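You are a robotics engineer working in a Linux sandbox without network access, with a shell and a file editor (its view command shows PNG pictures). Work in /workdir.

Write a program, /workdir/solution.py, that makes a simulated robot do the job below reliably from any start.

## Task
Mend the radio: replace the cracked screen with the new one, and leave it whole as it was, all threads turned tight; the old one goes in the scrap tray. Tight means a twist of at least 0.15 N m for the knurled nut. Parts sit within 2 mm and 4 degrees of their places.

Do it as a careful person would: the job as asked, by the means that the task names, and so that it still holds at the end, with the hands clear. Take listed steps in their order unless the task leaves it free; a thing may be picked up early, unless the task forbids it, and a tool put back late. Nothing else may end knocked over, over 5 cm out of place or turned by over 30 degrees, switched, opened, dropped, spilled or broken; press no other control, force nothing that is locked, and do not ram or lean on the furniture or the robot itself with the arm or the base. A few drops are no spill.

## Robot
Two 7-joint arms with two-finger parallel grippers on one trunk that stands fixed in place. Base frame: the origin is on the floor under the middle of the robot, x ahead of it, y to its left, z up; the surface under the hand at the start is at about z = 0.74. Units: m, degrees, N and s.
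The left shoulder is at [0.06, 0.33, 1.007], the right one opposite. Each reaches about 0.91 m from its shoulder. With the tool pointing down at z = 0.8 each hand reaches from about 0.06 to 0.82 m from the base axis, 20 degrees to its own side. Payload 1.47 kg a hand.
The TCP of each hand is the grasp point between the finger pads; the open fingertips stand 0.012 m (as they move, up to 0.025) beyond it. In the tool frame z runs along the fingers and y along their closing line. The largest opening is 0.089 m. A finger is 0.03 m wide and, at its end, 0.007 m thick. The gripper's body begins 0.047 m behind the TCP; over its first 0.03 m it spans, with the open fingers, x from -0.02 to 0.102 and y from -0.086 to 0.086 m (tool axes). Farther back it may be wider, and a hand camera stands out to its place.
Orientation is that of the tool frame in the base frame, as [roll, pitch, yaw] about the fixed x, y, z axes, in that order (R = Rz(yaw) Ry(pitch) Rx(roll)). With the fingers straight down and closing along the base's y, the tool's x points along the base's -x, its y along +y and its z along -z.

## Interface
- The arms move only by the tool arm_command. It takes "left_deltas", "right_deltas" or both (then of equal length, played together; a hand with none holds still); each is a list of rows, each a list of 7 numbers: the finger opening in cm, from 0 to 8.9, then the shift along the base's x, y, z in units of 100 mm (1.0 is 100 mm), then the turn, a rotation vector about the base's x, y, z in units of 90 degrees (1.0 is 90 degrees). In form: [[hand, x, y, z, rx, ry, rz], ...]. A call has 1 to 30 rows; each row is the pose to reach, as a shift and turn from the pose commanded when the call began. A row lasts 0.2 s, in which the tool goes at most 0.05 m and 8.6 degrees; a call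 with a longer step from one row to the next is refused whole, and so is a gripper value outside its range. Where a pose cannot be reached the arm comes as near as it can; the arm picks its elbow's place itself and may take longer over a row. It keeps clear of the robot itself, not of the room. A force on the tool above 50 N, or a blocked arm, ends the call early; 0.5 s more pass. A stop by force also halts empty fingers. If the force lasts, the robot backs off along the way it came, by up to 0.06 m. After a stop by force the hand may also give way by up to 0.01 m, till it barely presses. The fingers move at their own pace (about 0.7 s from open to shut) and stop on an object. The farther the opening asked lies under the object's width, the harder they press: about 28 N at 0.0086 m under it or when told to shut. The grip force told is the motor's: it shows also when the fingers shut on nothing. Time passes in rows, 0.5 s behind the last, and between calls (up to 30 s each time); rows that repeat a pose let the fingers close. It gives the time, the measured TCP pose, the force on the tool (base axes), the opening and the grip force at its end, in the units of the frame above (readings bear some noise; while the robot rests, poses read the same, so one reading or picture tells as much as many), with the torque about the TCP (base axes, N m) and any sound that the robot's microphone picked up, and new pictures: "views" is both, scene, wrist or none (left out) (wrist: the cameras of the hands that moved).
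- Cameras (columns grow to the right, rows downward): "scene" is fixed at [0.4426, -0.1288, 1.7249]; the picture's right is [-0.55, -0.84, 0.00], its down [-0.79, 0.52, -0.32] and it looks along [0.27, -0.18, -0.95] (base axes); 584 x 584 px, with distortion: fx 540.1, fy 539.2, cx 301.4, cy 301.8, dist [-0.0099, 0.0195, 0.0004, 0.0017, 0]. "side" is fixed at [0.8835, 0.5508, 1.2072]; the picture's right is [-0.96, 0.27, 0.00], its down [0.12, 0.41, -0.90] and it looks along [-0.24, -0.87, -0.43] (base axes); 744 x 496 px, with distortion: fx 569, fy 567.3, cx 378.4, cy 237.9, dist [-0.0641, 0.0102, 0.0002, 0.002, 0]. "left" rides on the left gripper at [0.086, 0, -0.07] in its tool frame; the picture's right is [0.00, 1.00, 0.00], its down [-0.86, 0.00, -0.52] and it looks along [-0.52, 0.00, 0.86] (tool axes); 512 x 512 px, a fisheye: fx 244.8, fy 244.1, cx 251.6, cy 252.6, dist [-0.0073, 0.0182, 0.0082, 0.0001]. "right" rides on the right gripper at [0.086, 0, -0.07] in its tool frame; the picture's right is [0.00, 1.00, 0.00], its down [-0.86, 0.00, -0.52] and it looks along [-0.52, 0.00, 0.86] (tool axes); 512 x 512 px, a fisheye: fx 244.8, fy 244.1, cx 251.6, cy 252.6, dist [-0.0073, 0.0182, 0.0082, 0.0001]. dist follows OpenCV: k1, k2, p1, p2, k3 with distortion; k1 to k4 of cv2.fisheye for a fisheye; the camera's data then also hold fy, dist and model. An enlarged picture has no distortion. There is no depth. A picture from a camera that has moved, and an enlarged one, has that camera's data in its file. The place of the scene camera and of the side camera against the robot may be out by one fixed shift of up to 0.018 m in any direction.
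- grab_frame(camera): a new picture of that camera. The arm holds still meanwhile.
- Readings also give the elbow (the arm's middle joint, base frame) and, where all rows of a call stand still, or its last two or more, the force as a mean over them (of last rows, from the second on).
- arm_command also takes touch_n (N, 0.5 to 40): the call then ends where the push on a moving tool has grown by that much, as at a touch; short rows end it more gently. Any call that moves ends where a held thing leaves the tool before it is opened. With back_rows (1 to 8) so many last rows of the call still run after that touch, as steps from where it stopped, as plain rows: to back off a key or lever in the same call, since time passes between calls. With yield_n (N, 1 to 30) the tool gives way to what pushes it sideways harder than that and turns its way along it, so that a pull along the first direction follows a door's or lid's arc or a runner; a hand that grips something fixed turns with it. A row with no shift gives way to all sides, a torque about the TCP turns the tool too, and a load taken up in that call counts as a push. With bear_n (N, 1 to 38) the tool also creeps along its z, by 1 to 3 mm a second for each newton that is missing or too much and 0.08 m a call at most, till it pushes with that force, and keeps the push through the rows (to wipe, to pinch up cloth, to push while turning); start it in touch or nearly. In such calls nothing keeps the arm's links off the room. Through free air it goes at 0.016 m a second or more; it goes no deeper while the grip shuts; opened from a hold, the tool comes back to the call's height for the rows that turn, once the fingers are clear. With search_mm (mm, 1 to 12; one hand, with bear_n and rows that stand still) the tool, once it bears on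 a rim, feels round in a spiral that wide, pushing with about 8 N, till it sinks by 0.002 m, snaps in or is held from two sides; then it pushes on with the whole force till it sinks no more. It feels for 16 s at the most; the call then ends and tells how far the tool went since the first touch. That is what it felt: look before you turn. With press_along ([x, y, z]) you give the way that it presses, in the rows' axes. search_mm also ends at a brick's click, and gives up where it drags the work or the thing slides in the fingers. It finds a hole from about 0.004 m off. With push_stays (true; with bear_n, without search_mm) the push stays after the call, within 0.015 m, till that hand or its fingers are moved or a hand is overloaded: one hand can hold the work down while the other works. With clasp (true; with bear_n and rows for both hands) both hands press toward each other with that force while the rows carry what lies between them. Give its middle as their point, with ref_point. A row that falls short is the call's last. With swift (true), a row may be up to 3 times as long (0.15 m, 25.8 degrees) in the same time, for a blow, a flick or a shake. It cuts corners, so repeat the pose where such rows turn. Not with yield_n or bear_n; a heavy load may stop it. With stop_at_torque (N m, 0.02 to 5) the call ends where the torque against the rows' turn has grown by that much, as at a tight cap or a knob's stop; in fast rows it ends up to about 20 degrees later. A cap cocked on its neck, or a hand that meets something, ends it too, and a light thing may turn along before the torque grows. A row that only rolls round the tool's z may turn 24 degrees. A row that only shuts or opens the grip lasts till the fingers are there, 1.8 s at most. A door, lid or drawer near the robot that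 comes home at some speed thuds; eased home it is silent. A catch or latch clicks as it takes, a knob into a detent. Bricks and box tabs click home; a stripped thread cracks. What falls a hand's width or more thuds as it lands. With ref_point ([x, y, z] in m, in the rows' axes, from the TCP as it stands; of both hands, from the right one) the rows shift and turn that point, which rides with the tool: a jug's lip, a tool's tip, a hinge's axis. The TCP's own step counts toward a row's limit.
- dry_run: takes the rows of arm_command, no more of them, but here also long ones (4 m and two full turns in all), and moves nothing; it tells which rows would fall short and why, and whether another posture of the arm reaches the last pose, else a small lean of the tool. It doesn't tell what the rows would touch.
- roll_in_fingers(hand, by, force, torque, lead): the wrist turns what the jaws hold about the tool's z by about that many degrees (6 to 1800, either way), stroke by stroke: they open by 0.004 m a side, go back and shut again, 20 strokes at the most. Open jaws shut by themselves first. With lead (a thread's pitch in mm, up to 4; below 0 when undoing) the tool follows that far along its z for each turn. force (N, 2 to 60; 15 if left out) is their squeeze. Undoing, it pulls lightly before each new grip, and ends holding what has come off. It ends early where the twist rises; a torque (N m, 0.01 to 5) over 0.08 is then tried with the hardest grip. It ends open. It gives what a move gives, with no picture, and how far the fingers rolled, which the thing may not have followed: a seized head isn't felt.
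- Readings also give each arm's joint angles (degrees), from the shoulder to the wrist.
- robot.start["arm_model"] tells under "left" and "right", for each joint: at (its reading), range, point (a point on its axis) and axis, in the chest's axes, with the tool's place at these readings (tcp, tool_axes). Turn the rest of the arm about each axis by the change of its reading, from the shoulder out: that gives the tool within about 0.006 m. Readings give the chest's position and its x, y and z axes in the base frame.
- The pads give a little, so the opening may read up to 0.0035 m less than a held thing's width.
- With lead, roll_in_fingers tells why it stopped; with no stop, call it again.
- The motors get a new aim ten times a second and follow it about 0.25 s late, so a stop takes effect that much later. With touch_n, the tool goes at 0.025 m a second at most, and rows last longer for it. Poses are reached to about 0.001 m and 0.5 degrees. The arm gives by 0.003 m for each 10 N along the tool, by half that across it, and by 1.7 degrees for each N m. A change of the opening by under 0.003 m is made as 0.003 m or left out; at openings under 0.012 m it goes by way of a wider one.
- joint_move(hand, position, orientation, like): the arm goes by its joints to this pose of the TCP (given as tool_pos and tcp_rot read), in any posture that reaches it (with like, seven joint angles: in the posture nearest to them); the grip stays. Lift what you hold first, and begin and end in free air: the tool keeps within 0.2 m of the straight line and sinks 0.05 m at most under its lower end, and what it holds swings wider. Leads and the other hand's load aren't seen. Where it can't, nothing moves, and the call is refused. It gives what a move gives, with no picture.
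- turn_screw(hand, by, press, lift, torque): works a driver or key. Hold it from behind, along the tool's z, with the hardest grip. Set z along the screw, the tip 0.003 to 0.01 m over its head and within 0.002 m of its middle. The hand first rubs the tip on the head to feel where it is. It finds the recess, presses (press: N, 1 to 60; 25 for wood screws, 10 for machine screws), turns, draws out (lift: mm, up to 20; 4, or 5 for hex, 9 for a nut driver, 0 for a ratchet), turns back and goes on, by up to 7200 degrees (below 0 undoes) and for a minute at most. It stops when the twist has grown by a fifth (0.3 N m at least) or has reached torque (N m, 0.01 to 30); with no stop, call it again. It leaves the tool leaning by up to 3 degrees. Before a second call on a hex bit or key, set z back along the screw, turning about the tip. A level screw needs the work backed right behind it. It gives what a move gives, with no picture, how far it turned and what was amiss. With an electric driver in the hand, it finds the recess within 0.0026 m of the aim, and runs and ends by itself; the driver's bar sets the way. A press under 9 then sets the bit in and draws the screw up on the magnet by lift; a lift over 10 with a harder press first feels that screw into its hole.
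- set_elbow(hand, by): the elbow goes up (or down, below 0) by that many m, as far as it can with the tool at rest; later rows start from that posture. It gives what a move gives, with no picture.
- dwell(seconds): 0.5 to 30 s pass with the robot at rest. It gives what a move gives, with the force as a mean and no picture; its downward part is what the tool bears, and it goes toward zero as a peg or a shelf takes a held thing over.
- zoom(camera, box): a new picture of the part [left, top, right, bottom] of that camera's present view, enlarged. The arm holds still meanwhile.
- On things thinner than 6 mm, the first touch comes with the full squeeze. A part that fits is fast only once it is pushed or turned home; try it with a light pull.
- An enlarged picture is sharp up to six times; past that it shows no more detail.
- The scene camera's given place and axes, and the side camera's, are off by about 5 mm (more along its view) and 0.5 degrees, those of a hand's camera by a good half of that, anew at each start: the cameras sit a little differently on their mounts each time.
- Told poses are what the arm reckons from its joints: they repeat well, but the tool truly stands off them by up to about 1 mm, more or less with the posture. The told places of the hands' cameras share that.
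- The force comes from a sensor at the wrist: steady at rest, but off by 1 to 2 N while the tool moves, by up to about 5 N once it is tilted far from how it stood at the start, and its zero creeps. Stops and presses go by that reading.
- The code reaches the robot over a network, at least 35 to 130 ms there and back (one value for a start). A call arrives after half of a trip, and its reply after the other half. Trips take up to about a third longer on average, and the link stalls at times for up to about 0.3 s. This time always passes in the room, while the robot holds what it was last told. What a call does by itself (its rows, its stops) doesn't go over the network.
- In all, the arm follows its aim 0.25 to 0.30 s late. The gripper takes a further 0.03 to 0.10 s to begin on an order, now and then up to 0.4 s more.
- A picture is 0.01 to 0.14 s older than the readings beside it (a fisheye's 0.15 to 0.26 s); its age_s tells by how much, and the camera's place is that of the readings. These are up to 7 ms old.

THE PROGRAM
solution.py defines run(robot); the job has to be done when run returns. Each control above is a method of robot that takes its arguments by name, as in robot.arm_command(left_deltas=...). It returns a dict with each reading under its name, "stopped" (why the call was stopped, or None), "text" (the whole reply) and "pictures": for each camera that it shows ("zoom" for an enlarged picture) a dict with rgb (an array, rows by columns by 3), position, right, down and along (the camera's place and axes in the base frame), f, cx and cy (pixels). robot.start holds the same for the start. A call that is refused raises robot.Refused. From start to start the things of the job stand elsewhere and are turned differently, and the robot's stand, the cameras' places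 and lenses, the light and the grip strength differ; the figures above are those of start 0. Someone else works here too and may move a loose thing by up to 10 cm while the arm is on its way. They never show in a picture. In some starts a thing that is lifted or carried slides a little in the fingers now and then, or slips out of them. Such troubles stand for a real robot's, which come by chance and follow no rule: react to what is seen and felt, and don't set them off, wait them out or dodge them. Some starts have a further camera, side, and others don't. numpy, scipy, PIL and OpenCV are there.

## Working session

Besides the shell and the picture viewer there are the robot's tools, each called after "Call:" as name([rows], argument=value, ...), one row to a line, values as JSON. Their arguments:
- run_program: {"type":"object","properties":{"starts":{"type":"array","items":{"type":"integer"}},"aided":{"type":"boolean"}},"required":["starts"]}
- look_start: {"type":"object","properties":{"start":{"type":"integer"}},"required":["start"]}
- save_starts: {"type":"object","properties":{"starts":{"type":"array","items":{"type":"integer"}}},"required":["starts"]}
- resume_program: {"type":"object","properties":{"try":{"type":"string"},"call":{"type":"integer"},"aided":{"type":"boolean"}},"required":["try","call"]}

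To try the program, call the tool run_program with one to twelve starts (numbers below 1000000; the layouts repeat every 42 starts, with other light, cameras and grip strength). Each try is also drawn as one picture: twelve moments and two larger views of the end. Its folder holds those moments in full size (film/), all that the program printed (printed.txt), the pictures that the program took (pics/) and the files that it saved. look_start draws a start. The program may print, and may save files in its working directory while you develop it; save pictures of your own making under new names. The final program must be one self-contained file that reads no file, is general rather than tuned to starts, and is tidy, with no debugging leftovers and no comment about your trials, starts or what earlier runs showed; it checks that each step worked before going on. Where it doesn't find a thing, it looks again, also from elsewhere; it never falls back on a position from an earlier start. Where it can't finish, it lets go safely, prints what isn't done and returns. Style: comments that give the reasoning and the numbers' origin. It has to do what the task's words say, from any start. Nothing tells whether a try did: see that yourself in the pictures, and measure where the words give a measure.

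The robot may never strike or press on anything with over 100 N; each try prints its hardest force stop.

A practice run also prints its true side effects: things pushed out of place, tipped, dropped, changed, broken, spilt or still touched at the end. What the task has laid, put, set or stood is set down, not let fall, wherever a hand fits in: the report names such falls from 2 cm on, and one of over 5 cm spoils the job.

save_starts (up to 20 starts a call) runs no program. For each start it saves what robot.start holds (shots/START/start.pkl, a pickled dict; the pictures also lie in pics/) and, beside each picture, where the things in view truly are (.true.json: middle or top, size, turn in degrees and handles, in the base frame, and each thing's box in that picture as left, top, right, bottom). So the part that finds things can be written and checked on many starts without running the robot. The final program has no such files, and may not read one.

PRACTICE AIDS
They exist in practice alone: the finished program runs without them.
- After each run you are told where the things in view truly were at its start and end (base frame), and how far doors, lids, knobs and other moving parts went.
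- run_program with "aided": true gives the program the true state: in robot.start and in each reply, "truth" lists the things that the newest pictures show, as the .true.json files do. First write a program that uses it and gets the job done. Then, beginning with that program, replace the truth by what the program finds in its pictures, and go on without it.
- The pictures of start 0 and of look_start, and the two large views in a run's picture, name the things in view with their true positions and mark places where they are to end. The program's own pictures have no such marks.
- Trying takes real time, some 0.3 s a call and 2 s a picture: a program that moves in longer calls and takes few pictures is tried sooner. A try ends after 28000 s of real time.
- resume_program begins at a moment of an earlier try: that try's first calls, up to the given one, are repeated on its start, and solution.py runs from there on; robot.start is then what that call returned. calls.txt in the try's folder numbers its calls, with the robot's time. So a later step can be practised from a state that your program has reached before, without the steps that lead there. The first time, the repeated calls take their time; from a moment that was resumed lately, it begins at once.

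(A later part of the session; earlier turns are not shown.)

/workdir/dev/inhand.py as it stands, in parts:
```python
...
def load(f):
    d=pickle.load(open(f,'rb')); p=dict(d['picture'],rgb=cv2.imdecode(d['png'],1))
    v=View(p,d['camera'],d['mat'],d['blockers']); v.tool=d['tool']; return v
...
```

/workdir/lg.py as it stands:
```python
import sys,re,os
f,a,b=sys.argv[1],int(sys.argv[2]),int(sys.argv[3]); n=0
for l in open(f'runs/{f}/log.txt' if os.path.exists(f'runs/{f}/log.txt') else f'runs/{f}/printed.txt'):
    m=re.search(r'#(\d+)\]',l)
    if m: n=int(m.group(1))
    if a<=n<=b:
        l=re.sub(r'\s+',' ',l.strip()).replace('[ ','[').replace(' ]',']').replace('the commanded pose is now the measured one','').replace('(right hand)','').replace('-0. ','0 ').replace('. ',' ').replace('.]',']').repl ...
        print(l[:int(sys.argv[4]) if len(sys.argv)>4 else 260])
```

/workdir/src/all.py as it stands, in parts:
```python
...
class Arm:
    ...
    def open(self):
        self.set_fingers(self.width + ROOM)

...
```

View /workdir/runs/032_start134/film.png

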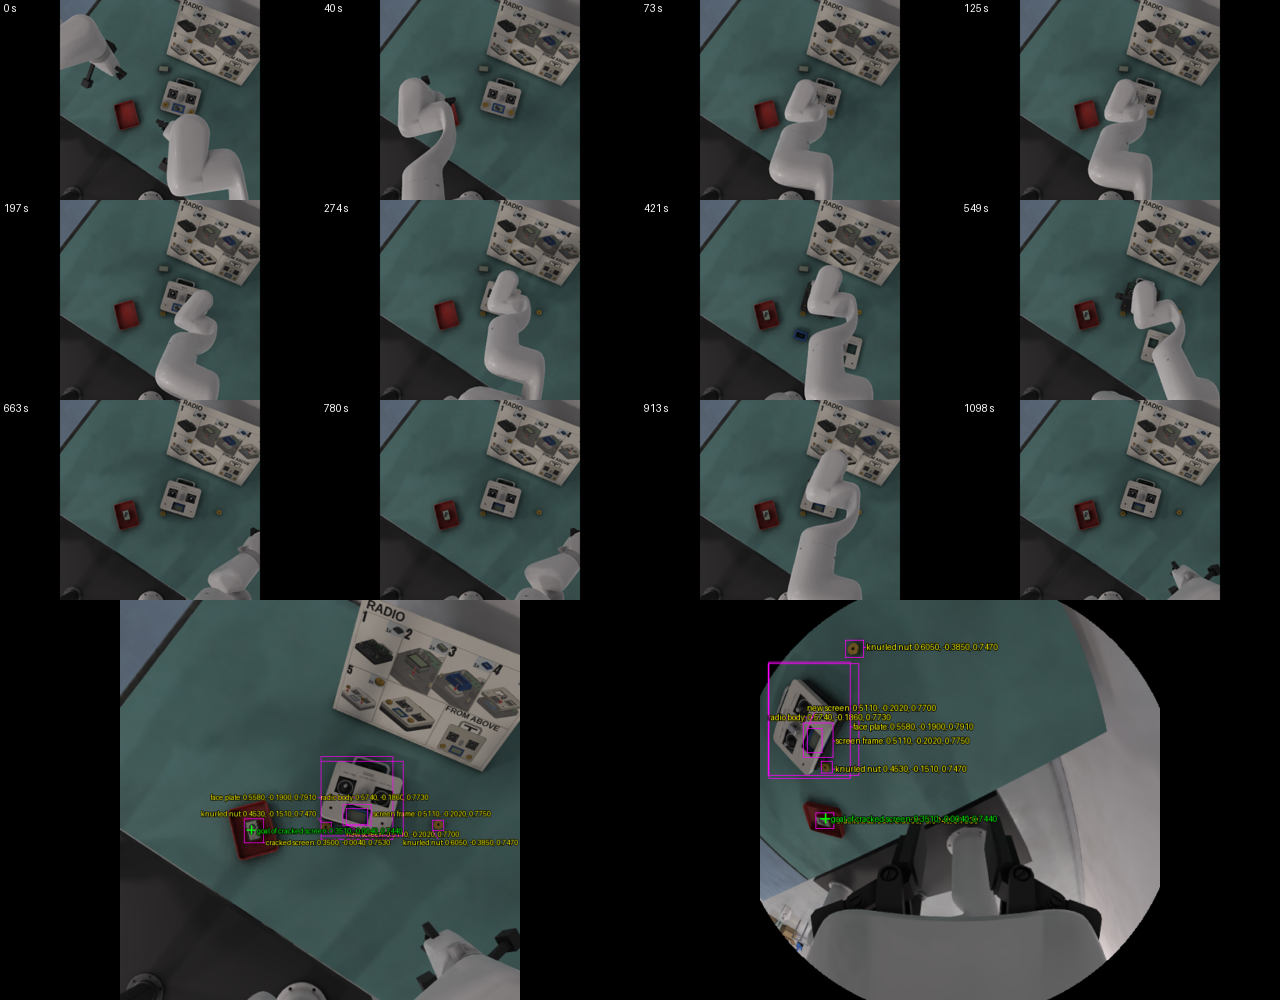

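```bash
cd /workdir && python lg.py 032_start137 195 225 230 | cut -c1-260; echo; python lg.py 032_start139 248 275 230 | cut -c1-260; python - <<'EOF'
import pickle,cv2,numpy as np
ims=[]
for r,n in (('134',383),('134',413),('134',417),('134',419),('137',205),('139',262)):
    import os
    while not os.path.exists(f'/workdir/runs/032_start{r}/v{n:04d}.pkl'): n+=1
    d=pickle.load(open(f'/workdir/runs/032_start{r}/v{n:04d}.pkl','rb')); im=cv2.imdecode(d['png'],1)[...,::-1]
    im=(255*np.clip(im/255*1.5,0,1)**.8).astype(np.uint8); im=cv2.resize(im,(512,512)); cv2.putText(im,f'{r} {n}',(5,25),0,.8,(0,0,255),2); ims.append(im)
cv2.imwrite('/workdir/v/m.png',np.vstack([np.hstack(ims[:3]),np.hstack(ims[3:])]))
EOF
```

```text
[341.8 #195] r move 11 [4.9 -0.02 0.13 -50.91 0 0.04 0] {touch_n: 5} -> [633.2 -157.2 792.9] [179.9 -0.1 41.9] F [-0.2 0.3 1.2] Mz -0.02 w 0.0493 g 0.1 j 9 36 8 -20 |
[343.4 #196] r set_fingers 1 [0 0 0 0 0 0 0] -> [632.9 -157.3 793.2] [179.9 -0.1 41.9] F [-0.1 0.2 1.0] Mz -0.03 w 0.0318 g 27.3 j 9 36 8 -20 |
[344.4 #197] r move 2 [0 0 0 11.78 0 0 0] -> [632.6 -157.1 805] [179.9 -0.1 41.9] F [-0.2 0.1 0.5] Mz -0.03 w 0.0318 g 27.7 j 9 35 8 -20 |
DROP cracked screen lifting #197 (632.5 -157.0 772.8 | 0.0 0.0 -138.1)
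[345.4 #198] r set_fingers 1 [4.4 0 0 0 0 0 0] -> [632.7 -157.1 805.1] [179.9 -0.1 41.9] F [-0.2 0.5 0.8] Mz -0.03 w 0.0441 g 0.0 j 9 35 8 -20 |
[346.6 #199] r set_fingers 1 [0 0 0 0 0 0 0] -> [632.7 -157.1 805] [179.9 -0.1 41.9] F [0.0 0.1 1.1] Mz -0.02 w 0.0 g 21.0 j 9 35 8 -20 |
put the cracked screen in the scrap tray: the cracked screen slipped out of the fingers
[347.8 #200] r set_fingers 1 [4.9 0 0 0 0 0 0] -> [632.7 -157 804.8] [179.8 -0.1 41.9] F [-0.3 0.2 0.7] Mz -0.02 w 0.0497 g 0.1 j 9 35 8 -20 |
[349.1 #201] r move 3 [4.9 0 0 39 0 0 0] -> [632.7 -157.3 844.1] [179.8 -0.2 41.9] F [-0.2 0.3 0.9] Mz -0.02 w 0.0497 g 0.1 j 9 32 9 -21 |
[351.1 #202] r move 7 [4.9 -38.34 -11.43 28.5 0.04 0.14 -25.09] -> [595 -168.5 872.8] [180.0 0.1 16.8] F [-0.2 0.4 1.1] Mz -0.03 w 0.0497 g 0.0 j 12 22 5 1 |
[351.1 #203] recog SCREEN ranked<level_fits (632.9 -156.2 759.7 | 0.0 0.0 -138.3) d (-0.7 -0.4 19.7 | 0.0 0.0 -0.2) q 0.85 pic 203
[351.1 #203] recog SCREEN_flip ranked<level_fits (626.3 -156.9 741.4 | 0.0 0.0 -48.1) d (4.7 -4.2 1.4 | 0.0 0.0 90.0) q 0.97 pic 203
[351.1 #203] recog SCREEN_edge ranked<level_fits (630.7 -161.8 727.9 | 0.0 0.0 -48.1) d (4.7 2.3 -12.1 | 0.0 0.0 90.0) q 0.66 pic 203
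[353.1 #204] r move 4 [4.9 -6.47 -0.09 -22.21 0.01 -0.03 0.18] -> [588 -168.7 850.5] [180.0 0.1 16.8] F [0.0 0.3 1.0] Mz -0.02 w 0.0497 g 0.0 j 12 23 5 1 |
[353.1 #205] recog SCREEN ranked<level_fits (611.9 -162.2 738.2 | 0.0 0.0 -48.3) d (-5.7 -14.2 -1.8 | 0.0 0.0 -0.2) q 0.38 pic 205
[353.1 #205] recog SCREEN_flip ranked<level_fits (627.3 -156.8 745.6 | 0.0 0.0 -48.1) d (0.6 0.8 5.6 | 0.0 0.0 0.0) q 0.79 pic 205
[353.1 #205] recog SCREEN_edge ranked<level_fits (624.6 -154.1 729.7 | 0.0 0.0 -48.2) d (-3.3 0.6 -10.3 | 0.0 0.0 -0.1) q 0.65 pic 205
[353.1 #205] recog SCREEN ranked<level_fits (633.1 -156.4 759.8 | 0.0 0.0 41.4) d (4.1 5.4 3.8 | 0.0 0.0 89.5) q 0.98 pic 205
[353.1 #205] recog SCREEN_flip ranked<level_fits (627.4 -156.8 746.0 | 0.0 0.0 -48.1) d (0.6 0.9 -10.0 | 0.0 0.0 0.0) q 0.79 pic 205
[353.1 #205] recog SCREEN_edge ranked<level_fits (637.3 -161.5 740.8 | 0.0 0.0 -48.1) d (10.8 5.1 -15.2 | 0.0 0.0 -0.0) q 0.70 pic 205
[353.1 #205] recog SCREEN ranked<level_fits (633.1 -156.3 761.3 | 0.0 0.0 41.9) d (4.1 5.5 0.3 | 0.0 0.0 90.0) q 0.88 pic 205
[353.1 #205] recog SCREEN_flip ranked<level_fits (633.4 -156.3 761.9 | 0.0 0.0 -48.1) d (4.3 5.7 0.9 | 0.0 0.0 -0.0) q 0.90 pic 205
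[353.1 #205] recog SCREEN_edge ranked<level_fits (635.1 -158.9 741.2 | 0.0 0.0 -48.1) d (7.3 5.2 -19.8 | 0.0 0.0 0.0) q 0.62 pic 205
[353.1 #205] recog SCREEN ranked<level_fits (633.2 -156.3 761.5 | 0.0 0.0 41.8) d (4.1 5.6 -4.5 | 0.0 0.0 90.0) q 0.87 pic 205
[353.1 #205] recog SCREEN_flip ranked<level_fits (627.4 -156.8 746.2 | 0.0 0.0 -48.1) d (0.6 0.9 -19.8 | 0.0 0.0 0.0) q 0.79 pic 205
[353.1 #205] recog SCREEN_edge ranked<level_fits (649.9 -147.0 785.1 | 0.0 0.0 -48.1) d (8.3 24.2 19.1 | 0.0 0.0 -0.0) q 0.62 pic 205
[353.1 #205] recog SCREEN ranked<level_fits (633.4 -156.2 761.9 | 0.0 0.0 41.8) d (4.2 5.7 -20.1 | 0.0 0.0 89.9) q 0.80 pic 205
[353.1 #205] recog SCREEN_flip ranked<level_fits (627.6 -156.8 747.2 | 0.0 0.0 -48.1) d (0.7 1.0 -34.8 | 0.0 0.0 -0.0) q 0.79 pic 205
[353.1 #205] recog SCREEN_edge ranked<level_fits (650.0 -146.9 785.5 | 0.0 0.0 -48.1) d (8.4 24.4 3.5 | 0.0 0.0 -0.0) q 0.61 pic 205
[353.1 #205] recog SCREEN ranked<level_fits (633.4 -156.3 762.1 | 0.0 0.0 41.8) d (4.2 5.7 -33.9 | 0.0 0.0 89.9) q 0.78 pic 205
[353.1 #205] recog SCREEN_flip ranked<level_fits (632.2 -154.2 800.3 | 0.0 0.0 -48.1) d (1.9 6.2 4.3 | 0.0 0.0 -0.0) q 0.40 pic 205
[353.1 #205] recog SCREEN_edge ranked<level_fits (636.4 -159.1 785.7 | 0.0 0.0 -48.1) d (8.4 6.1 -10.3 | 0.0 0.0 -0.0) q 0.62 pic 205
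[358.3 #206] r move 4 [4.9 6.73 0.68 18.43 0.01 -0.03 -0.08] -> [594.7 -167.5 868.5] [180.0 0.1 16.8] F [-0.5 0.4 0.7] Mz -0.03 w 0.0497 g 0.0 j 12 22 5 1 |
[358.3 #207] recog SCREEN ranked<level_fits (632.8 -156.1 759.6 | 0.0 0.0 41.7) d (0.0 0.4 19.6 | 0.0 0.0 0.3) q 0.86 pic 207
[358.3 #207] recog SCREEN_flip ranked<level_fits (626.2 -156.9 741.1 | 0.0 0.0 -48.2) d (-5.5 4.2 1.1 | 0.0 0.0 -89.6) q 0.98 pic 207
[358.3 #207] recog SCREEN_edge ranked<level_fits (630.6 -161.7 728.2 | 0.0 0.0 -48.1) d (-5.4 -2.3 -11.8 | 0.0 0.0 -89.5) q 0.66 pic 207
[360.7 #208] r move 6 [4.9 -8.27 -3.09 101.26 3.44 -11.36 -0.03] -> [585.6 -171.2 970.3] [-180.0 -11.7 16.9] F [-0.1 0.1 0.8] Mz -0.03 w 0.0497 g 0.1 j 11 6 5 0 |
[360.7 #209] cand SCREEN 0.76(771 -7 740) 0.48(631 -155 740) 0.34(752 -243 740) 0.33(706 -283 740)
[360.7 #209] cand SCREEN_flip 0.84(771 -7 740) 0.75(631 -155 740) 0.30(744 -245 740) 0.29(710 -275 740)
[360.7 #209] cand SCREEN_edge 0.57(767 -8 740) 0.47(636 -160 740) 0.38(746 -245 740) 0.37(711 -275 740)
[360.7 #209] cand SCREEN 0.91(763 -17 761) 0.74(632 -155 761) 0.32(740 -239 761) 0.31(704 -271 761)
[360.7 #209] cand SCREEN_flip 0.75(761 -15 761) 0.65(631 -155 761) 0.28(735 -239 761) 0.28(707 -265 761)
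[360.7 #209] cand SCREEN_edge 0.54(757 -20 761) 0.47(628 -316 761) 0.40(637 -160 761) 0.37(738 -240 761)
[360.7 #209] cand SCREEN 0.86(756 -28 782) 0.76(634 -154 782) 0.63(633 -315 782) 0.30(732 -233 782)
[360.7 #209] cand SCREEN_flip 0.64(751 -25 782) 0.55(631 -155 782) 0.51(628 -320 782) 0.25(704 -255 782)
[360.7 #209] cand SCREEN_edge 0.62(630 -315 782) 0.57(746 -30 782) 0.44(633 -156 782) 0.35(704 -255 782)
[367.0 #210] r move 8 [4.9 -23.44 63.96 -0.09 11.11 -29.92 6.89] -> [562.9 -106.7 969.8] [-179.9 -43.4 23.9] F [-0.3 0.4 0.3] Mz -0.06 w 0.0497 g 0.1 j 15 -2 9 -4 |
[367.0 #211] recog SCREEN ranked<level_fits (774.1 -7.0 737.1 | 0.0 0.0 143.7) d (-2.0 -15.0 -2.9 | 0.0 0.0 -0.3) q 1.00 pic 211
[367.0 #211] recog SCREEN_flip ranked<level_fits (776.8 -7.2 740.1 | 0.0 0.0 -126.3) d (-4.4 -16.4 0.1 | 0.0 0.0 89.7) q 0.43 pic 211
[367.0 #211] recog SCREEN_edge ranked<level_fits (763.3 -9.6 739.5 | 0.0 0.0 -136.3) d (5.2 -6.5 -0.5 | 0.0 0.0 79.7) q 0.20 pic 211
[367.0 #211] recog SCREEN ranked<level_fits (772.4 -8.0 740.3 | 0.0 0.0 143.7) d (-1.2 -13.2 -15.7 | 0.0 0.0 -0.3) q 0.88 pic 211
[367.0 #211] recog SCREEN_flip ranked<level_fits (763.7 -8.6 756.1 | 0.0 0.0 -126.3) d (5.5 -7.6 0.1 | 0.0 0.0 89.7) q 0.41 pic 211
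[367.0 #211] recog SCREEN_edge ranked<level_fits (766.8 -19.1 756.1 | 0.0 0.0 143.7) d (-3.2 -0.9 0.1 | 0.0 0.0 -0.3) q 0.29 pic 211
[367.0 #211] recog SCREEN ranked<level_fits (772.0 -8.2 741.0 | 0.0 0.0 143.7) d (-1.0 -12.8 -20.0 | 0.0 0.0 -0.3) q 0.77 pic 211
[367.0 #211] recog SCREEN_flip ranked<level_fits (761.2 -10.1 761.0 | 0.0 0.0 -126.3) d (6.6 -4.9 -0.0 | 0.0 0.0 89.7) q 0.39 pic 211
[367.0 #211] recog SCREEN_edge ranked<level_fits (763.7 -20.0 761.0 | 0.0 0.0 143.7) d (-1.3 1.6 -0.0 | 0.0 0.0 -0.3) q 0.29 pic 211
[367.0 #211] recog SCREEN ranked<level_fits (771.5 -8.4 741.8 | 0.0 0.0 143.7) d (-0.8 -12.3 -24.2 | 0.0 0.0 -0.3) q 0.73 pic 211
[367.0 #211] recog SCREEN_flip ranked<level_fits (755.1 -9.1 766.0 | 0.0 0.0 -126.3) d (12.1 -2.2 0.0 | 0.0 0.0 89.7) q 0.40 pic 211
[367.0 #211] recog SCREEN_edge ranked<level_fits (745.1 -14.2 766.0 | 0.0 0.0 -126.3) d (17.2 7.8 -0.0 | 0.0 0.0 89.7) q 0.42 pic 211
[367.0 #211] recog SCREEN ranked<level_fits (765.2 -12.1 753.8 | 0.0 0.0 143.7) d (2.2 -5.6 -28.2 | 0.0 0.0 -0.3) q 0.49 pic 211
[367.0 #211] recog SCREEN_flip ranked<level_fits (747.1 -22.7 777.7 | 0.0 0.0 -126.4) d (10.6 13.6 -4.3 | 0.0 0.0 89.6) q 0.67 pic 211
[367.0 #211] recog SCREEN_edge ranked<level_fits (744.0 -28.9 782.0 | 0.0 0.0 -126.3) d (9.5 20.4 0.0 | 0.0 0.0 89.7) q 0.40 pic 211
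[367.0 #211] recog SCREEN ranked<level_fits (743.5 -24.4 795.4 | 0.0 0.0 143.7) d (12.5 17.0 -0.6 | 0.0 0.0 -0.3) q 0.42 pic 211
[367.0 #211] recog SCREEN_flip ranked<level_fits (735.3 -21.2 788.2 | 0.0 0.0 -127.5) d (21.0 19.3 -7.8 | 0.0 0.0 88.5) q 0.39 pic 211
[367.0 #211] recog SCREEN_edge ranked<level_fits (735.1 -33.8 799.4 | 0.0 0.0 -126.4) d (13.8 29.6 3.4 | 0.0 0.0 89.6) q 0.64 pic 211
[367.0 #211] askew SCREEN_flip ranked<sight (747.4 -22.5 777.2 | 0.0 0.0 -126.3) d (-0.3 0.1 -0.6 | 0.0 0.0 0.0) q 0.68 pic 211
[367.0 #211] askew SCREEN_edge ranked<sight (731.3 -36.0 806.1 | 0.0 0.0 -126.3) d (4.0 -1.7 6.8 | 0.0 0.0 0.0) q 0.63 pic 211
[367.0 #211] askew SCREEN_edge ranked<sight (737.2 -7.9 779.6 | -18.1 18.1 -121.4) d (-0.4 -10.1 13.6 | -18.1 18.1 4.9) q 0.90 pic 211
[373.3 #212] r move 9 [4.9 131.29 78.56 -72.19 -16.14 35.07 1.46] -> [694.5 -28.5 897.4] [-179.8 -5.2 25.6] F [-0.5 0.3 0.4] Mz -0.02 w 0.0497 g 0.0 j 21 48 8 2 |
[373.3 #213] recog SCREEN ranked<level_fits (772.1 -8.1 737.3 | 0.0 0.0 -36.2) d (-18.0 29.9 -2.7 | 0.0 0.0 85.2) q 0.99 pic 213
[373.3 #213] recog SCREEN_flip ranked<level_fits (769.5 -9.7 733.2 | 0.0 0.0 -126.3) d (-15.3 28.6 -6.8 | 0.0 0.0 -4.8) q 0.29 pic 213
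[373.3 #213] recog SCREEN_edge ranked<level_fits (769.3 -2.7 740.0 | 0.0 0.0 -127.5) d (-21.2 24.7 -0.0 | 0.0 0.0 -6.1) q 0.30 pic 213
[373.3 #213] recog SCREEN ranked<level_fits (771.9 -7.8 739.0 | 0.0 0.0 -36.2) d (-18.1 29.6 -17.0 | 0.0 0.0 85.2) q 0.99 pic 213
[373.3 #213] recog SCREEN_flip ranked<level_fits (773.0 -12.9 756.0 | 0.0 0.0 -126.3) d (-14.4 33.2 -0.0 | 0.0 0.0 -4.9) q 0.43 pic 213
[373.3 #213] recog SCREEN_edge ranked<level_fits (776.4 -10.0 764.1 | 0.0 0.0 -129.4) d (-18.6 34.6 8.1 | 0.0 0.0 -7.9) q 0.30 pic 213
[373.3 #213] recog SCREEN ranked<level_fits (771.9 -7.8 739.3 | 0.0 0.0 -36.2) d (-18.2 29.6 -21.7 | 0.0 0.0 85.2) q 0.99 pic 213
[373.3 #213] recog SCREEN_flip ranked<level_fits (766.9 -8.6 761.0 | 0.0 0.0 -126.2) d (-14.9 25.7 -0.0 | 0.0 0.0 -4.8) q 0.26 pic 213
[373.3 #213] recog SCREEN_edge ranked<level_fits (777.5 -9.8 777.8 | 0.0 0.0 -127.1) d (-19.4 35.4 16.8 | 0.0 0.0 -5.7) q 0.74 pic 213
[373.3 #213] recog SCREEN ranked<level_fits (771.9 -7.8 739.5 | 0.0 0.0 -36.2) d (-18.2 29.6 -26.5 | 0.0 0.0 85.2) q 0.99 pic 213
[373.3 #213] recog SCREEN_flip ranked<level_fits (770.9 -11.7 766.0 | 0.0 0.0 -126.2) d (-14.4 30.8 -0.0 | 0.0 0.0 -4.8) q 0.27 pic 213
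[373.3 #213] recog SCREEN_edge ranked<level_fits (777.9 -9.7 782.2 | 0.0 0.0 -126.4) d (-19.7 35.7 16.2 | 0.0 0.0 -5.0) q 0.78 pic 213
[373.3 #213] recog SCREEN ranked<level_fits (771.9 -7.8 740.1 | 0.0 0.0 -36.2) d (-18.2 29.5 -41.9 | 0.0 0.0 85.2) q 0.97 pic 213
[373.3 #213] recog SCREEN_flip ranked<level_fits (777.1 -6.2 781.9 | 0.0 0.0 -101.0) d (-22.2 33.3 -0.1 | 0.0 0.0 20.4) q 0.14 pic 213
[373.3 #213] recog SCREEN_edge ranked<level_fits (778.0 -9.7 783.9 | 0.0 0.0 -126.2) d (-19.8 35.8 1.9 | 0.0 0.0 -4.8) q 0.76 pic 213
[373.3 #213] recog SCREEN ranked<level_fits (771.8 -7.7 741.0 | 0.0 0.0 -36.1) d (-18.2 29.5 -55.0 | 0.0 0.0 85.3) q 0.89 pic 213
[373.3 #213] recog SCREEN_flip ranked<level_fits (734.8 -12.4 796.0 | 0.0 0.0 -126.2) d (5.1 0.3 0.0 | 0.0 0.0 -4.8) q 0.15 pic 213
[373.3 #213] recog SCREEN_edge ranked<level_fits (778.0 -9.7 784.7 | 0.0 0.0 -126.2) d (-19.8 35.8 -11.3 | 0.0 0.0 -4.8) q 0.76 pic 213
[373.3 #213] askew SCREEN_edge ranked<sight (778.0 -9.7 783.6 | 0.0 0.0 -126.2) d (-0.1 0.1 1.4 | 0.0 0.0 0.2) q 0.77 pic 213
[373.3 #213] askew SCREEN_edge ranked<sight (778.0 -9.7 783.6 | 0.0 0.0 -126.2) d (0.0 -0.0 -0.3 | 0.0 0.0 -0.0) q 0.77 pic 213
[373.3 #213] askew SCREEN_edge ranked<sight (778.0 -9.7 783.7 | 0.0 0.0 -126.2) d (0.0 -0.1 -1.0 | 0.0 0.0 -0.0) q 0.77 pic 213
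[378.9 #214] r move 4 [4.9 33.49 -3.67 -0.33 2.02 -4.51 -1.45] -> [728.1 -32.1 897.4] [180.0 -9.9 23.9] F [-0.4 0.4 0.4] Mz -0.03 w 0.0497 g 0.1 j 20 52 7 2 |
[378.9 #215] recog SCREEN ranked<level_fits (772.3 -8.0 737.7 | 0.0 0.0 -36.4) d (2.0 -5.5 -2.3 | 0.0 0.0 89.9) q 1.00 pic 215
[378.9 #215] recog SCREEN_flip ranked<level_fits (773.3 -7.7 726.1 | 0.0 0.0 -126.6) d (1.2 -4.9 -13.9 | 0.0 0.0 -0.3) q 0.80 pic 215
[378.9 #215] recog SCREEN_edge ranked<level_fits (778.9 -8.0 740.0 | 0.0 0.0 -126.3) d (-1.9 -0.3 0.0 | 0.0 0.0 -0.1) q 0.45 pic 215
[378.9 #215] recog SCREEN ranked<level_fits (772.4 -7.8 740.0 | 0.0 0.0 -36.3) d (1.8 -5.6 -16.0 | 0.0 0.0 89.9) q 0.96 pic 215
[378.9 #215] recog SCREEN_flip ranked<level_fits (768.1 -8.1 756.0 | 0.0 0.0 -126.3) d (4.5 -8.9 -0.0 | 0.0 0.0 -0.1) q 0.41 pic 215
[378.9 #215] recog SCREEN_edge ranked<level_fits (779.2 -12.2 756.0 | 0.0 0.0 -126.3) d (1.3 2.5 -0.0 | 0.0 0.0 -0.1) q 0.42 pic 215
[378.9 #215] recog SCREEN ranked<level_fits (772.4 -7.8 740.3 | 0.0 0.0 -36.3) d (1.8 -5.6 -20.7 | 0.0 0.0 89.9) q 0.94 pic 215
[378.9 #215] recog SCREEN_flip ranked<level_fits (778.1 -11.4 761.0 | 0.0 0.0 -126.3) d (1.3 1.1 -0.0 | 0.0 0.0 -0.1) q 0.40 pic 215
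[378.9 #215] recog SCREEN_edge ranked<level_fits (782.0 -9.8 761.0 | 0.0 0.0 -126.4) d (-2.3 3.3 0.0 | 0.0 0.0 -0.2) q 0.41 pic 215
[378.9 #215] recog SCREEN ranked<level_fits (772.4 -7.8 740.7 | 0.0 0.0 -36.3) d (1.8 -5.5 -25.3 | 0.0 0.0 89.9) q 0.92 pic 215
[378.9 #215] recog SCREEN_flip ranked<level_fits (778.8 -11.8 766.0 | 0.0 0.0 -126.3) d (1.2 2.0 -0.0 | 0.0 0.0 -0.1) q 0.39 pic 215
[378.9 #215] recog SCREEN_edge ranked<level_fits (783.8 -11.2 774.3 | 0.0 0.0 -126.6) d (-2.2 5.6 8.3 | 0.0 0.0 -0.3) q 0.39 pic 215
[378.9 #215] recog SCREEN ranked<level_fits (772.5 -7.8 742.0 | 0.0 0.0 -36.3) d (1.7 -5.5 -40.0 | 0.0 0.0 89.9) q 0.90 pic 215
[378.9 #215] recog SCREEN_flip ranked<level_fits (779.4 -15.6 782.0 | 0.0 0.0 -126.3) d (4.0 4.7 -0.0 | 0.0 0.0 -0.1) q 0.35 pic 215
[378.9 #215] recog SCREEN_edge ranked<level_fits (785.9 -11.9 786.2 | 0.0 0.0 -126.3) d (-2.9 7.7 4.2 | 0.0 0.0 -0.1) q 0.62 pic 215
[378.9 #215] recog SCREEN ranked<level_fits (772.6 -7.6 744.5 | 0.0 0.0 -36.3) d (1.5 -5.5 -51.5 | 0.0 0.0 90.0) q 0.77 pic 215
[378.9 #215] recog SCREEN_flip ranked<level_fits (767.4 -6.4 796.0 | 0.0 0.0 -126.3) d (3.6 -10.5 -0.0 | 0.0 0.0 -0.1) q 0.33 pic 215
[378.9 #215] recog SCREEN_edge ranked<level_fits (771.2 -1.0 787.4 | 0.0 0.0 -126.3) d (-3.0 -10.6 -8.6 | 0.0 0.0 -0.1) q 0.62 pic 215
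[378.9 #215] askew SCREEN_edge ranked<sight (785.8 -11.9 786.0 | 0.0 0.0 -126.3) d (0.0 -0.0 -0.2 | 0.0 0.0 0.0) q 0.63 pic 215
[378.9 #215] askew SCREEN_edge ranked<sight (771.2 -1.1 786.1 | 0.0 0.0 -126.3) d (0.1 0.0 -1.3 | 0.0 0.0 -0.0) q 0.63 pic 215
[378.9 #215] askew SCREEN_edge ranked<sight (785.7 -11.8 785.1 | 0.0 0.0 -126.3) d (-0.6 1.8 10.7 | 0.0 0.0 0.2) q 0.63 pic 215
[378.9 #215] spot cracked screen (485.0 -625.0 740.0 | 0.0 0.0 0.0)
[385.5 #216] r move 9 [6.9 52.01 12.06 -53.34 9.53 -11.84 29.53] -> [779.6 -20.4 844.1] [179.9 -25.1 53.7] F [-0.3 0.4 0.6] Mz -0.06 w 0.0683 g 0.2 j 10 61 20 -34 |
[385.5 #217] fit SCREEN_edge confirm<pick (789.4 -5.8 776.7 | 0.0 0.0 -126.3) d (-7.0 -0.7 -9.3 | 0.0 0.0 -0.0) q 0.61 pic 217
[387.0 #218] r move 4 [6.9 4.69 7.52 -0.03 -0.01 0.04 0] -> [784.9 -12.7 844.6] [179.9 -25.1 53.7] F [-0.2 0.2 0.7] Mz -0.05 w 0.0683 g 0.0 j 11 63 19 -33 |
[388.6 #219] r move 5 [6.9 -0.13 0.02 -24.22 -0.01 0.04 0.01] {touch_n: 5} -> [784.5 -12.4 819.3] [179.9 -25.1 53.7] F [-0.4 0.0 0.5] Mz -0.05 w 0.0683 g 0.1 j 11 65 19 -34 |
[389.9 #220] r set_fingers 1 [0 0 0 0 0 0 0] -> [784.4 -12.5 819.9] [-180.0 -25.1 53.7] F [-0.5 -0.1 0.2] Mz -0.05 w 0.0 g 23.0 j 11 65 19 -34 |
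[391.3 #221] r set_fingers 1 [6.9 0 0 0 0 0 0] -> [784.5 -12.5 820.1] [179.9 -25.1 53.7] F [-0.6 0.0 0.4] Mz -0.05 w 0.0693 g 0.0 j 11 65 19 -34 |
put the cracked screen in the scrap tray: the fingers did not shut on the cracked screen
[392.3 #222] r move 2 [6.9 0 0 24.04 0 0 0] -> [784.3 -12.3 843.6] [-180.0 -25.1 53.7] F [-0.5 0.1 0.4] Mz -0.05 w 0.0693 g 0.0 j 11 63 19 -33 |
[394.7 #223] r move 9 [6.9 -44.25 -14.22 33.19 -9.52 11.81 -29.5] -> [740.3 -26.2 877.1] [180.0 -10.2 24.1] F [-0.5 0.1 0.6] Mz -0.03 w 0.0693 g 0.1 j 21 57 6 2 |
[394.7 #224] recog SCREEN ranked<level_fits (772.3 -7.7 738.0 | 0.0 0.0 143.7) d (13.4 -12.7 -2.0 | 0.0 0.0 -90.0) q 1.00 pic 224
[394.7 #224] recog SCREEN_flip ranked<level_fits (768.5 -8.6 738.2 | 0.0 0.0 -126.3) d (16.3 -15.3 -1.8 | 0.0 0.0 0.0) q 0.45 pic 224
[394.7 #224] recog SCREEN_edge ranked<level_fits (779.9 -7.4 740.1 | 0.0 0.0 -126.3) d (8.7 -6.8 0.1 | 0.0 0.0 0.0) q 0.45 pic 224
[394.7 #224] recog SCREEN ranked<level_fits (772.4 -7.5 739.9 | 0.0 0.0 -36.3) d (13.2 -12.8 -16.1 | 0.0 0.0 90.0) q 0.92 pic 224
[394.7 #224] recog SCREEN_flip ranked<level_fits (781.5 -6.3 756.1 | 0.0 0.0 -126.3) d (6.8 -6.1 0.1 | 0.0 0.0 0.0) q 0.41 pic 224
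[394.7 #224] recog SCREEN_edge ranked<level_fits (784.3 -9.1 760.7 | 0.0 0.0 -126.2) d (7.4 -2.3 4.7 | 0.0 0.0 0.1) q 0.41 pic 224
[394.7 #224] recog SCREEN ranked<level_fits (772.4 -7.5 740.1 | 0.0 0.0 -36.3) d (13.2 -12.7 -20.9 | 0.0 0.0 90.0) q 0.91 pic 224
[394.7 #224] recog SCREEN_flip ranked<level_fits (783.0 -6.1 761.1 | 0.0 0.0 -126.3) d (5.7 -5.0 0.1 | 0.0 0.0 -0.0) q 0.40 pic 224
[394.7 #224] recog SCREEN_edge ranked<level_fits (787.8 -9.9 776.0 | 0.0 0.0 -126.3) d (6.0 1.1 15.0 | 0.0 0.0 0.0) q 0.63 pic 224
[394.7 #224] recog SCREEN ranked<level_fits (772.5 -7.5 740.3 | 0.0 0.0 -36.3) d (13.1 -12.7 -25.7 | 0.0 0.0 90.0) q 0.90 pic 224
[394.7 #224] recog SCREEN_flip ranked<level_fits (784.5 -5.9 766.1 | 0.0 0.0 -126.3) d (4.7 -3.9 0.1 | 0.0 0.0 0.0) q 0.38 pic 224
[394.7 #224] recog SCREEN_edge ranked<level_fits (788.6 -10.0 779.4 | 0.0 0.0 -126.3) d (5.6 1.8 13.4 | 0.0 0.0 0.0) q 0.63 pic 224
[394.7 #224] recog SCREEN ranked<level_fits (772.6 -7.5 741.1 | 0.0 0.0 143.7) d (13.0 -12.6 -40.9 | 0.0 0.0 -90.0) q 0.90 pic 224
[394.7 #224] recog SCREEN_flip ranked<level_fits (789.3 -5.3 782.0 | 0.0 0.0 -126.3) d (1.4 -0.4 0.0 | 0.0 0.0 -0.0) q 0.35 pic 224
[394.7 #224] recog SCREEN_edge ranked<level_fits (789.1 -10.1 781.2 | 0.0 0.0 -126.3) d (5.3 2.2 -0.8 | 0.0 0.0 0.0) q 0.62 pic 224
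[394.7 #224] recog SCREEN ranked<level_fits (772.7 -7.4 742.5 | 0.0 0.0 -36.3) d (12.9 -12.6 -53.5 | 0.0 0.0 90.0) q 0.90 pic 224
[394.7 #224] recog SCREEN_flip ranked<level_fits (793.5 -4.7 796.0 | 0.0 0.0 -126.3) d (-1.5 2.6 -0.0 | 0.0 0.0 -0.0) q 0.33 pic 224
[394.7 #224] recog SCREEN_edge ranked<level_fits (789.5 -10.1 782.8 | 0.0 0.0 -126.3) d (5.1 2.6 -13.2 | 0.0 0.0 -0.0) q 0.62 pic 224
[394.7 #224] askew SCREEN_edge ranked<sight (789.0 -10.1 780.7 | 0.0 0.0 -126.3) d (-0.6 1.0 4.7 | 0.0 0.0 -0.1) q 0.63 pic 224
[394.7 #224] askew SCREEN_edge ranked<sight (788.9 -10.1 780.6 | 0.0 0.0 -126.3) d (-0.2 0.3 1.2 | 0.0 0.0 -0.0) q 0.63 pic 224
[394.7 #224] askew SCREEN_edge ranked<sight (788.9 -10.1 780.6 | 0.0 0.0 -126.3) d (0.1 -0.1 -0.6 | 0.0 0.0 -0.0) q 0.63 pic 224
[399.9 #225] r move 4 [6.9 -1.66 -5.51 17.2 -0.02 0.05 -0.35] -> [738.7 -32 894.6] [-180.0 -10.0 23.6] F [-0.5 0.4 0.6] Mz -0.04 w 0.0693 g 0.1 j 20 56 6 2 |

[440.7 #248] r move 7 [0 0 0 54.7 0 0 0] -> [605.7 -113 847.6] [-179.9 -0.1 89.2] F [-0.2 0.4 -0.4] Mz -0.01 w 0.0319 g 28.0 j 0 32 25 -57 |
[440.7 #249] askew SCREEN measure_hold<pick (606.0 -112.8 815.6 | 0.0 0.0 -90.9) d (0.0 0.3 -0.3 | 0.0 0.0 -0.1) q 0.95 pic 249
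[440.7 #249] spot cracked screen (495.0 225.0 740.0 | 0.0 0.0 0.0)
[443.3 #250] r move 8 [0 -61.62 188.17 0.15 0 0 0] -> [544.4 75.5 847.7] [-179.9 -0.1 89.3] F [-0.2 0.5 -0.7] Mz -0.01 w 0.0319 g 27.8 j 20 41 26 -38 |
DROP cracked screen carrying #250 (544.7 75.7 815.7 | 0.0 0.0 -90.8)
[444.4 #251] r set_fingers 1 [4.4 0 0 0 0 0 0] -> [544.4 75.4 847.9] [-179.9 -0.1 89.3] F [-0.3 0.2 -0.2] Mz 0.0 w 0.044 g 0.0 j 20 41 26 -38 |
[445.6 #252] r set_fingers 1 [0 0 0 0 0 0 0] -> [544.4 75.3 847.8] [-179.9 -0.1 89.3] F [-0.2 0.4 -0.1] Mz 0.0 w 0.0 g 20.8 j 20 41 26 -38 |
put the cracked screen in the scrap tray: the cracked screen slipped out of the fingers
[446.9 #253] r set_fingers 1 [4.9 0 0 0 0 0 0] -> [544.4 75.3 847.8] [-179.9 -0.1 89.3] F [-0.4 0.1 -0.1] Mz -0.01 w 0.0488 g 0.0 j 20 41 26 -38 |
[449.5 #254] r move 10 [4.9 -30.4 -25.43 24.7 -0.14 -0.05 -49.38] -> [514.1 49.6 872] [-179.9 0.0 39.7] F [-0.1 0.3 -0.5] Mz -0.01 w 0.0488 g 0.0 j 24 29 19 7 |
[449.5 #255] recog SCREEN ranked<level_fits (544.7 76.0 738.7 | 0.0 0.0 -89.0) d (-0.5 -0.0 -1.3 | 0.0 0.0 1.8) q 0.99 pic 255
[449.5 #255] recog SCREEN_flip ranked<level_fits (545.3 76.5 729.7 | 0.0 0.0 -179.1) d (-0.9 0.6 -10.3 | 0.0 0.0 -88.3) q 0.96 pic 255
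[449.5 #255] recog SCREEN_edge ranked<level_fits (552.7 77.8 738.8 | 0.0 0.0 -20.4) d (-2.4 8.0 -1.2 | 0.0 0.0 70.4) q 0.25 pic 255
[451.5 #256] r move 4 [4.9 -0.03 0.57 -24.69 -0.02 -0.02 0.1] -> [513.4 50.1 848] [-179.9 0.0 39.7] F [0.0 0.4 -0.2] Mz -0.01 w 0.0488 g 0.2 j 24 31 18 7 |
[451.5 #257] recog SCREEN ranked<level_fits (544.7 75.9 739.0 | 0.0 0.0 -89.0) d (0.1 0.0 -1.0 | 0.0 0.0 -0.0) q 0.99 pic 257
[451.5 #257] recog SCREEN_flip ranked<level_fits (542.4 72.2 719.6 | 0.0 0.0 -179.0) d (3.8 -2.3 -20.4 | 0.0 0.0 -90.0) q 0.70 pic 257
[451.5 #257] recog SCREEN_edge ranked<level_fits (543.0 77.6 737.4 | 0.0 0.0 -159.8) d (-1.5 -1.7 -2.6 | 0.0 0.0 -70.7) q 0.23 pic 257
[454.0 #258] r move 7 [4.9 95.81 58.52 55.4 3.14 -3.89 -1.28] -> [610.1 108.9 903.3] [179.8 -4.9 38.5] F [0.0 0.2 -0.6] Mz -0.01 w 0.0488 g 0.0 j 30 50 16 5 |
[454.0 #259] recog TRAY ranked<level_fits (631.3 125.7 739.3 | 0.0 0.0 2.1) d (0.5 -0.1 -0.7 | 0.0 0.0 0.1) q 0.92 pic 259
[456.3 #260] r move 7 [4.9 -95.74 -58.57 -54.2 -3.1 3.89 1.38] -> [514 50 849.2] [180.0 0.0 39.9] F [-0.3 0.6 0.2] Mz -0.01 w 0.0488 g 0.0 j 24 31 18 7 |
[456.3 #261] recog SCREEN ranked<level_fits (544.9 75.9 739.2 | 0.0 0.0 -89.0) d (0.0 0.2 -0.8 | 0.0 0.0 0.0) q 0.99 pic 261
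[460.8 #262] r move 18 [4.9 -184.03 -500.19 200.94 0 0 -71.2] -> [330.2 -450.3 1050.2] [-179.9 0.0 -31.1] F [-0.4 0.5 -0.1] Mz -0.01 w 0.0488 g 0.0 j -10 -36 -9 13 |
[464.4 #263] l move 15 [4.9 214.96 -374.02 -205.88 0.05 -0.07 26.98] -> [544.5 76 844] [179.7 0.1 -89.0] F [-0.1 -0.1 0.3] Mz 0.0 w 0.0488 g 0.1 j 31 23 -3 -62 |
[464.4 #264] fit SCREEN confirm<pick (543.6 76.7 734.3 | 0.0 0.0 -89.3) d (-0.8 -1.3 -4.9 | 0.0 0.0 -0.3) q 0.96 pic 264
[466.1 #265] l move 4 [4.9 -1.08 -2.04 0 -0.03 -0.09 -0.32] -> [543.9 73.7 843.8] [179.7 0.1 -89.0] F [-0.1 0.1 0.1] Mz -0.01 w 0.0488 g 0.2 j 31 23 -3 -62 |
[469.7 #266] l move 15 [4.9 -0.07 0.07 -71.94 -0.03 -0.09 -0.1] {touch_n: 5} -> [544.2 74.4 787] [-180.0 -0.3 -89.5] F [-0.5 0.1 2.1] Mz 0.0 w 0.0488 g 0.1 j 30 28 -2 -63 | stopped in row 15 (left hand): TOUCH
[471.0 #267] l move 4 [4.9 -0.01 0.01 -15 -0.03 -0.09 -0.1] {touch_n: 5} -> [544.4 74.3 786.7] [-179.5 -0.3 -89.3] F [-0.6 0.4 2.7] Mz 0.0 w 0.0493 g 0.2 j 30 28 -2 -62 | stopped in row 3 (left hand): TOUCH
put the cracked screen in the scrap tray: something is in the way of the fingers at the cracked screen
[472.4 #268] l move 4 [4.9 0 0 57.3 0 0 0] -> [543.1 73.9 843.9] [-179.8 0.0 -89.3] F [0.1 -0.1 -0.1] Mz -0.01 w 0.0488 g 0.2 j 30 22 -2 -62 |
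[476.2 #269] l move 15 [4.9 -213.69 376.09 206 0.01 -0.1 50.3] -> [329.5 450.4 1049.4] [-179.8 -0.2 -39.1] F [0.1 0.4 0.6] Mz 0.0 w 0.0488 g 0.1 j 4 -39 -20 -48 |
[480.9 #270] r move 20 [4.9 280.03 558.85 -146.9 0.31 -5.31 69.74] -> [610.4 108.8 902.5] [-180.0 -5.1 38.6] F [0.0 0.3 -0.4] Mz -0.01 w 0.0488 g 0.1 j 28 50 18 6 |
[480.9 #271] recog TRAY ranked<level_fits (630.9 125.6 739.3 | 0.0 0.0 2.0) d (-0.4 -0.1 -0.7 | 0.0 0.0 -0.0) q 0.92 pic 271
[483.1 #272] r move 7 [4.9 -97.21 -60.48 -53.96 -3.18 3.9 1.28] -> [512.9 48 848.8] [-179.8 -0.2 40.1] F [-0.3 0.6 0.3] Mz 0.0 w 0.0488 g 0.1 j 22 31 20 7 |
[483.1 #273] recog SCREEN ranked<level_fits (544.8 76.0 738.7 | 0.0 0.0 -89.1) d (-2.1 1.2 -1.3 | 0.0 0.0 0.3) q 0.99 pic 273
[487.6 #274] r move 18 [4.9 -182.95 -498.2 201.06 -0.07 0.06 -71.7] -> [329.8 -449.7 1050.2] [179.9 0.3 -31.7] F [-0.5 0.6 0.2] Mz -0.01 w 0.0488 g 0.0 j -12 -36 -8 13 |
[491.2 #275] l move 15 [4.9 214.99 -374.11 -205.82 0.03 0.08 -50.08] -> [544.6 75.9 843.7] [-179.7 -0.2 -89.0] F [-0.1 0.1 0.1] Mz -0.01 w 0.0488 g 0.0 j 29 22 -2 -62 |
```

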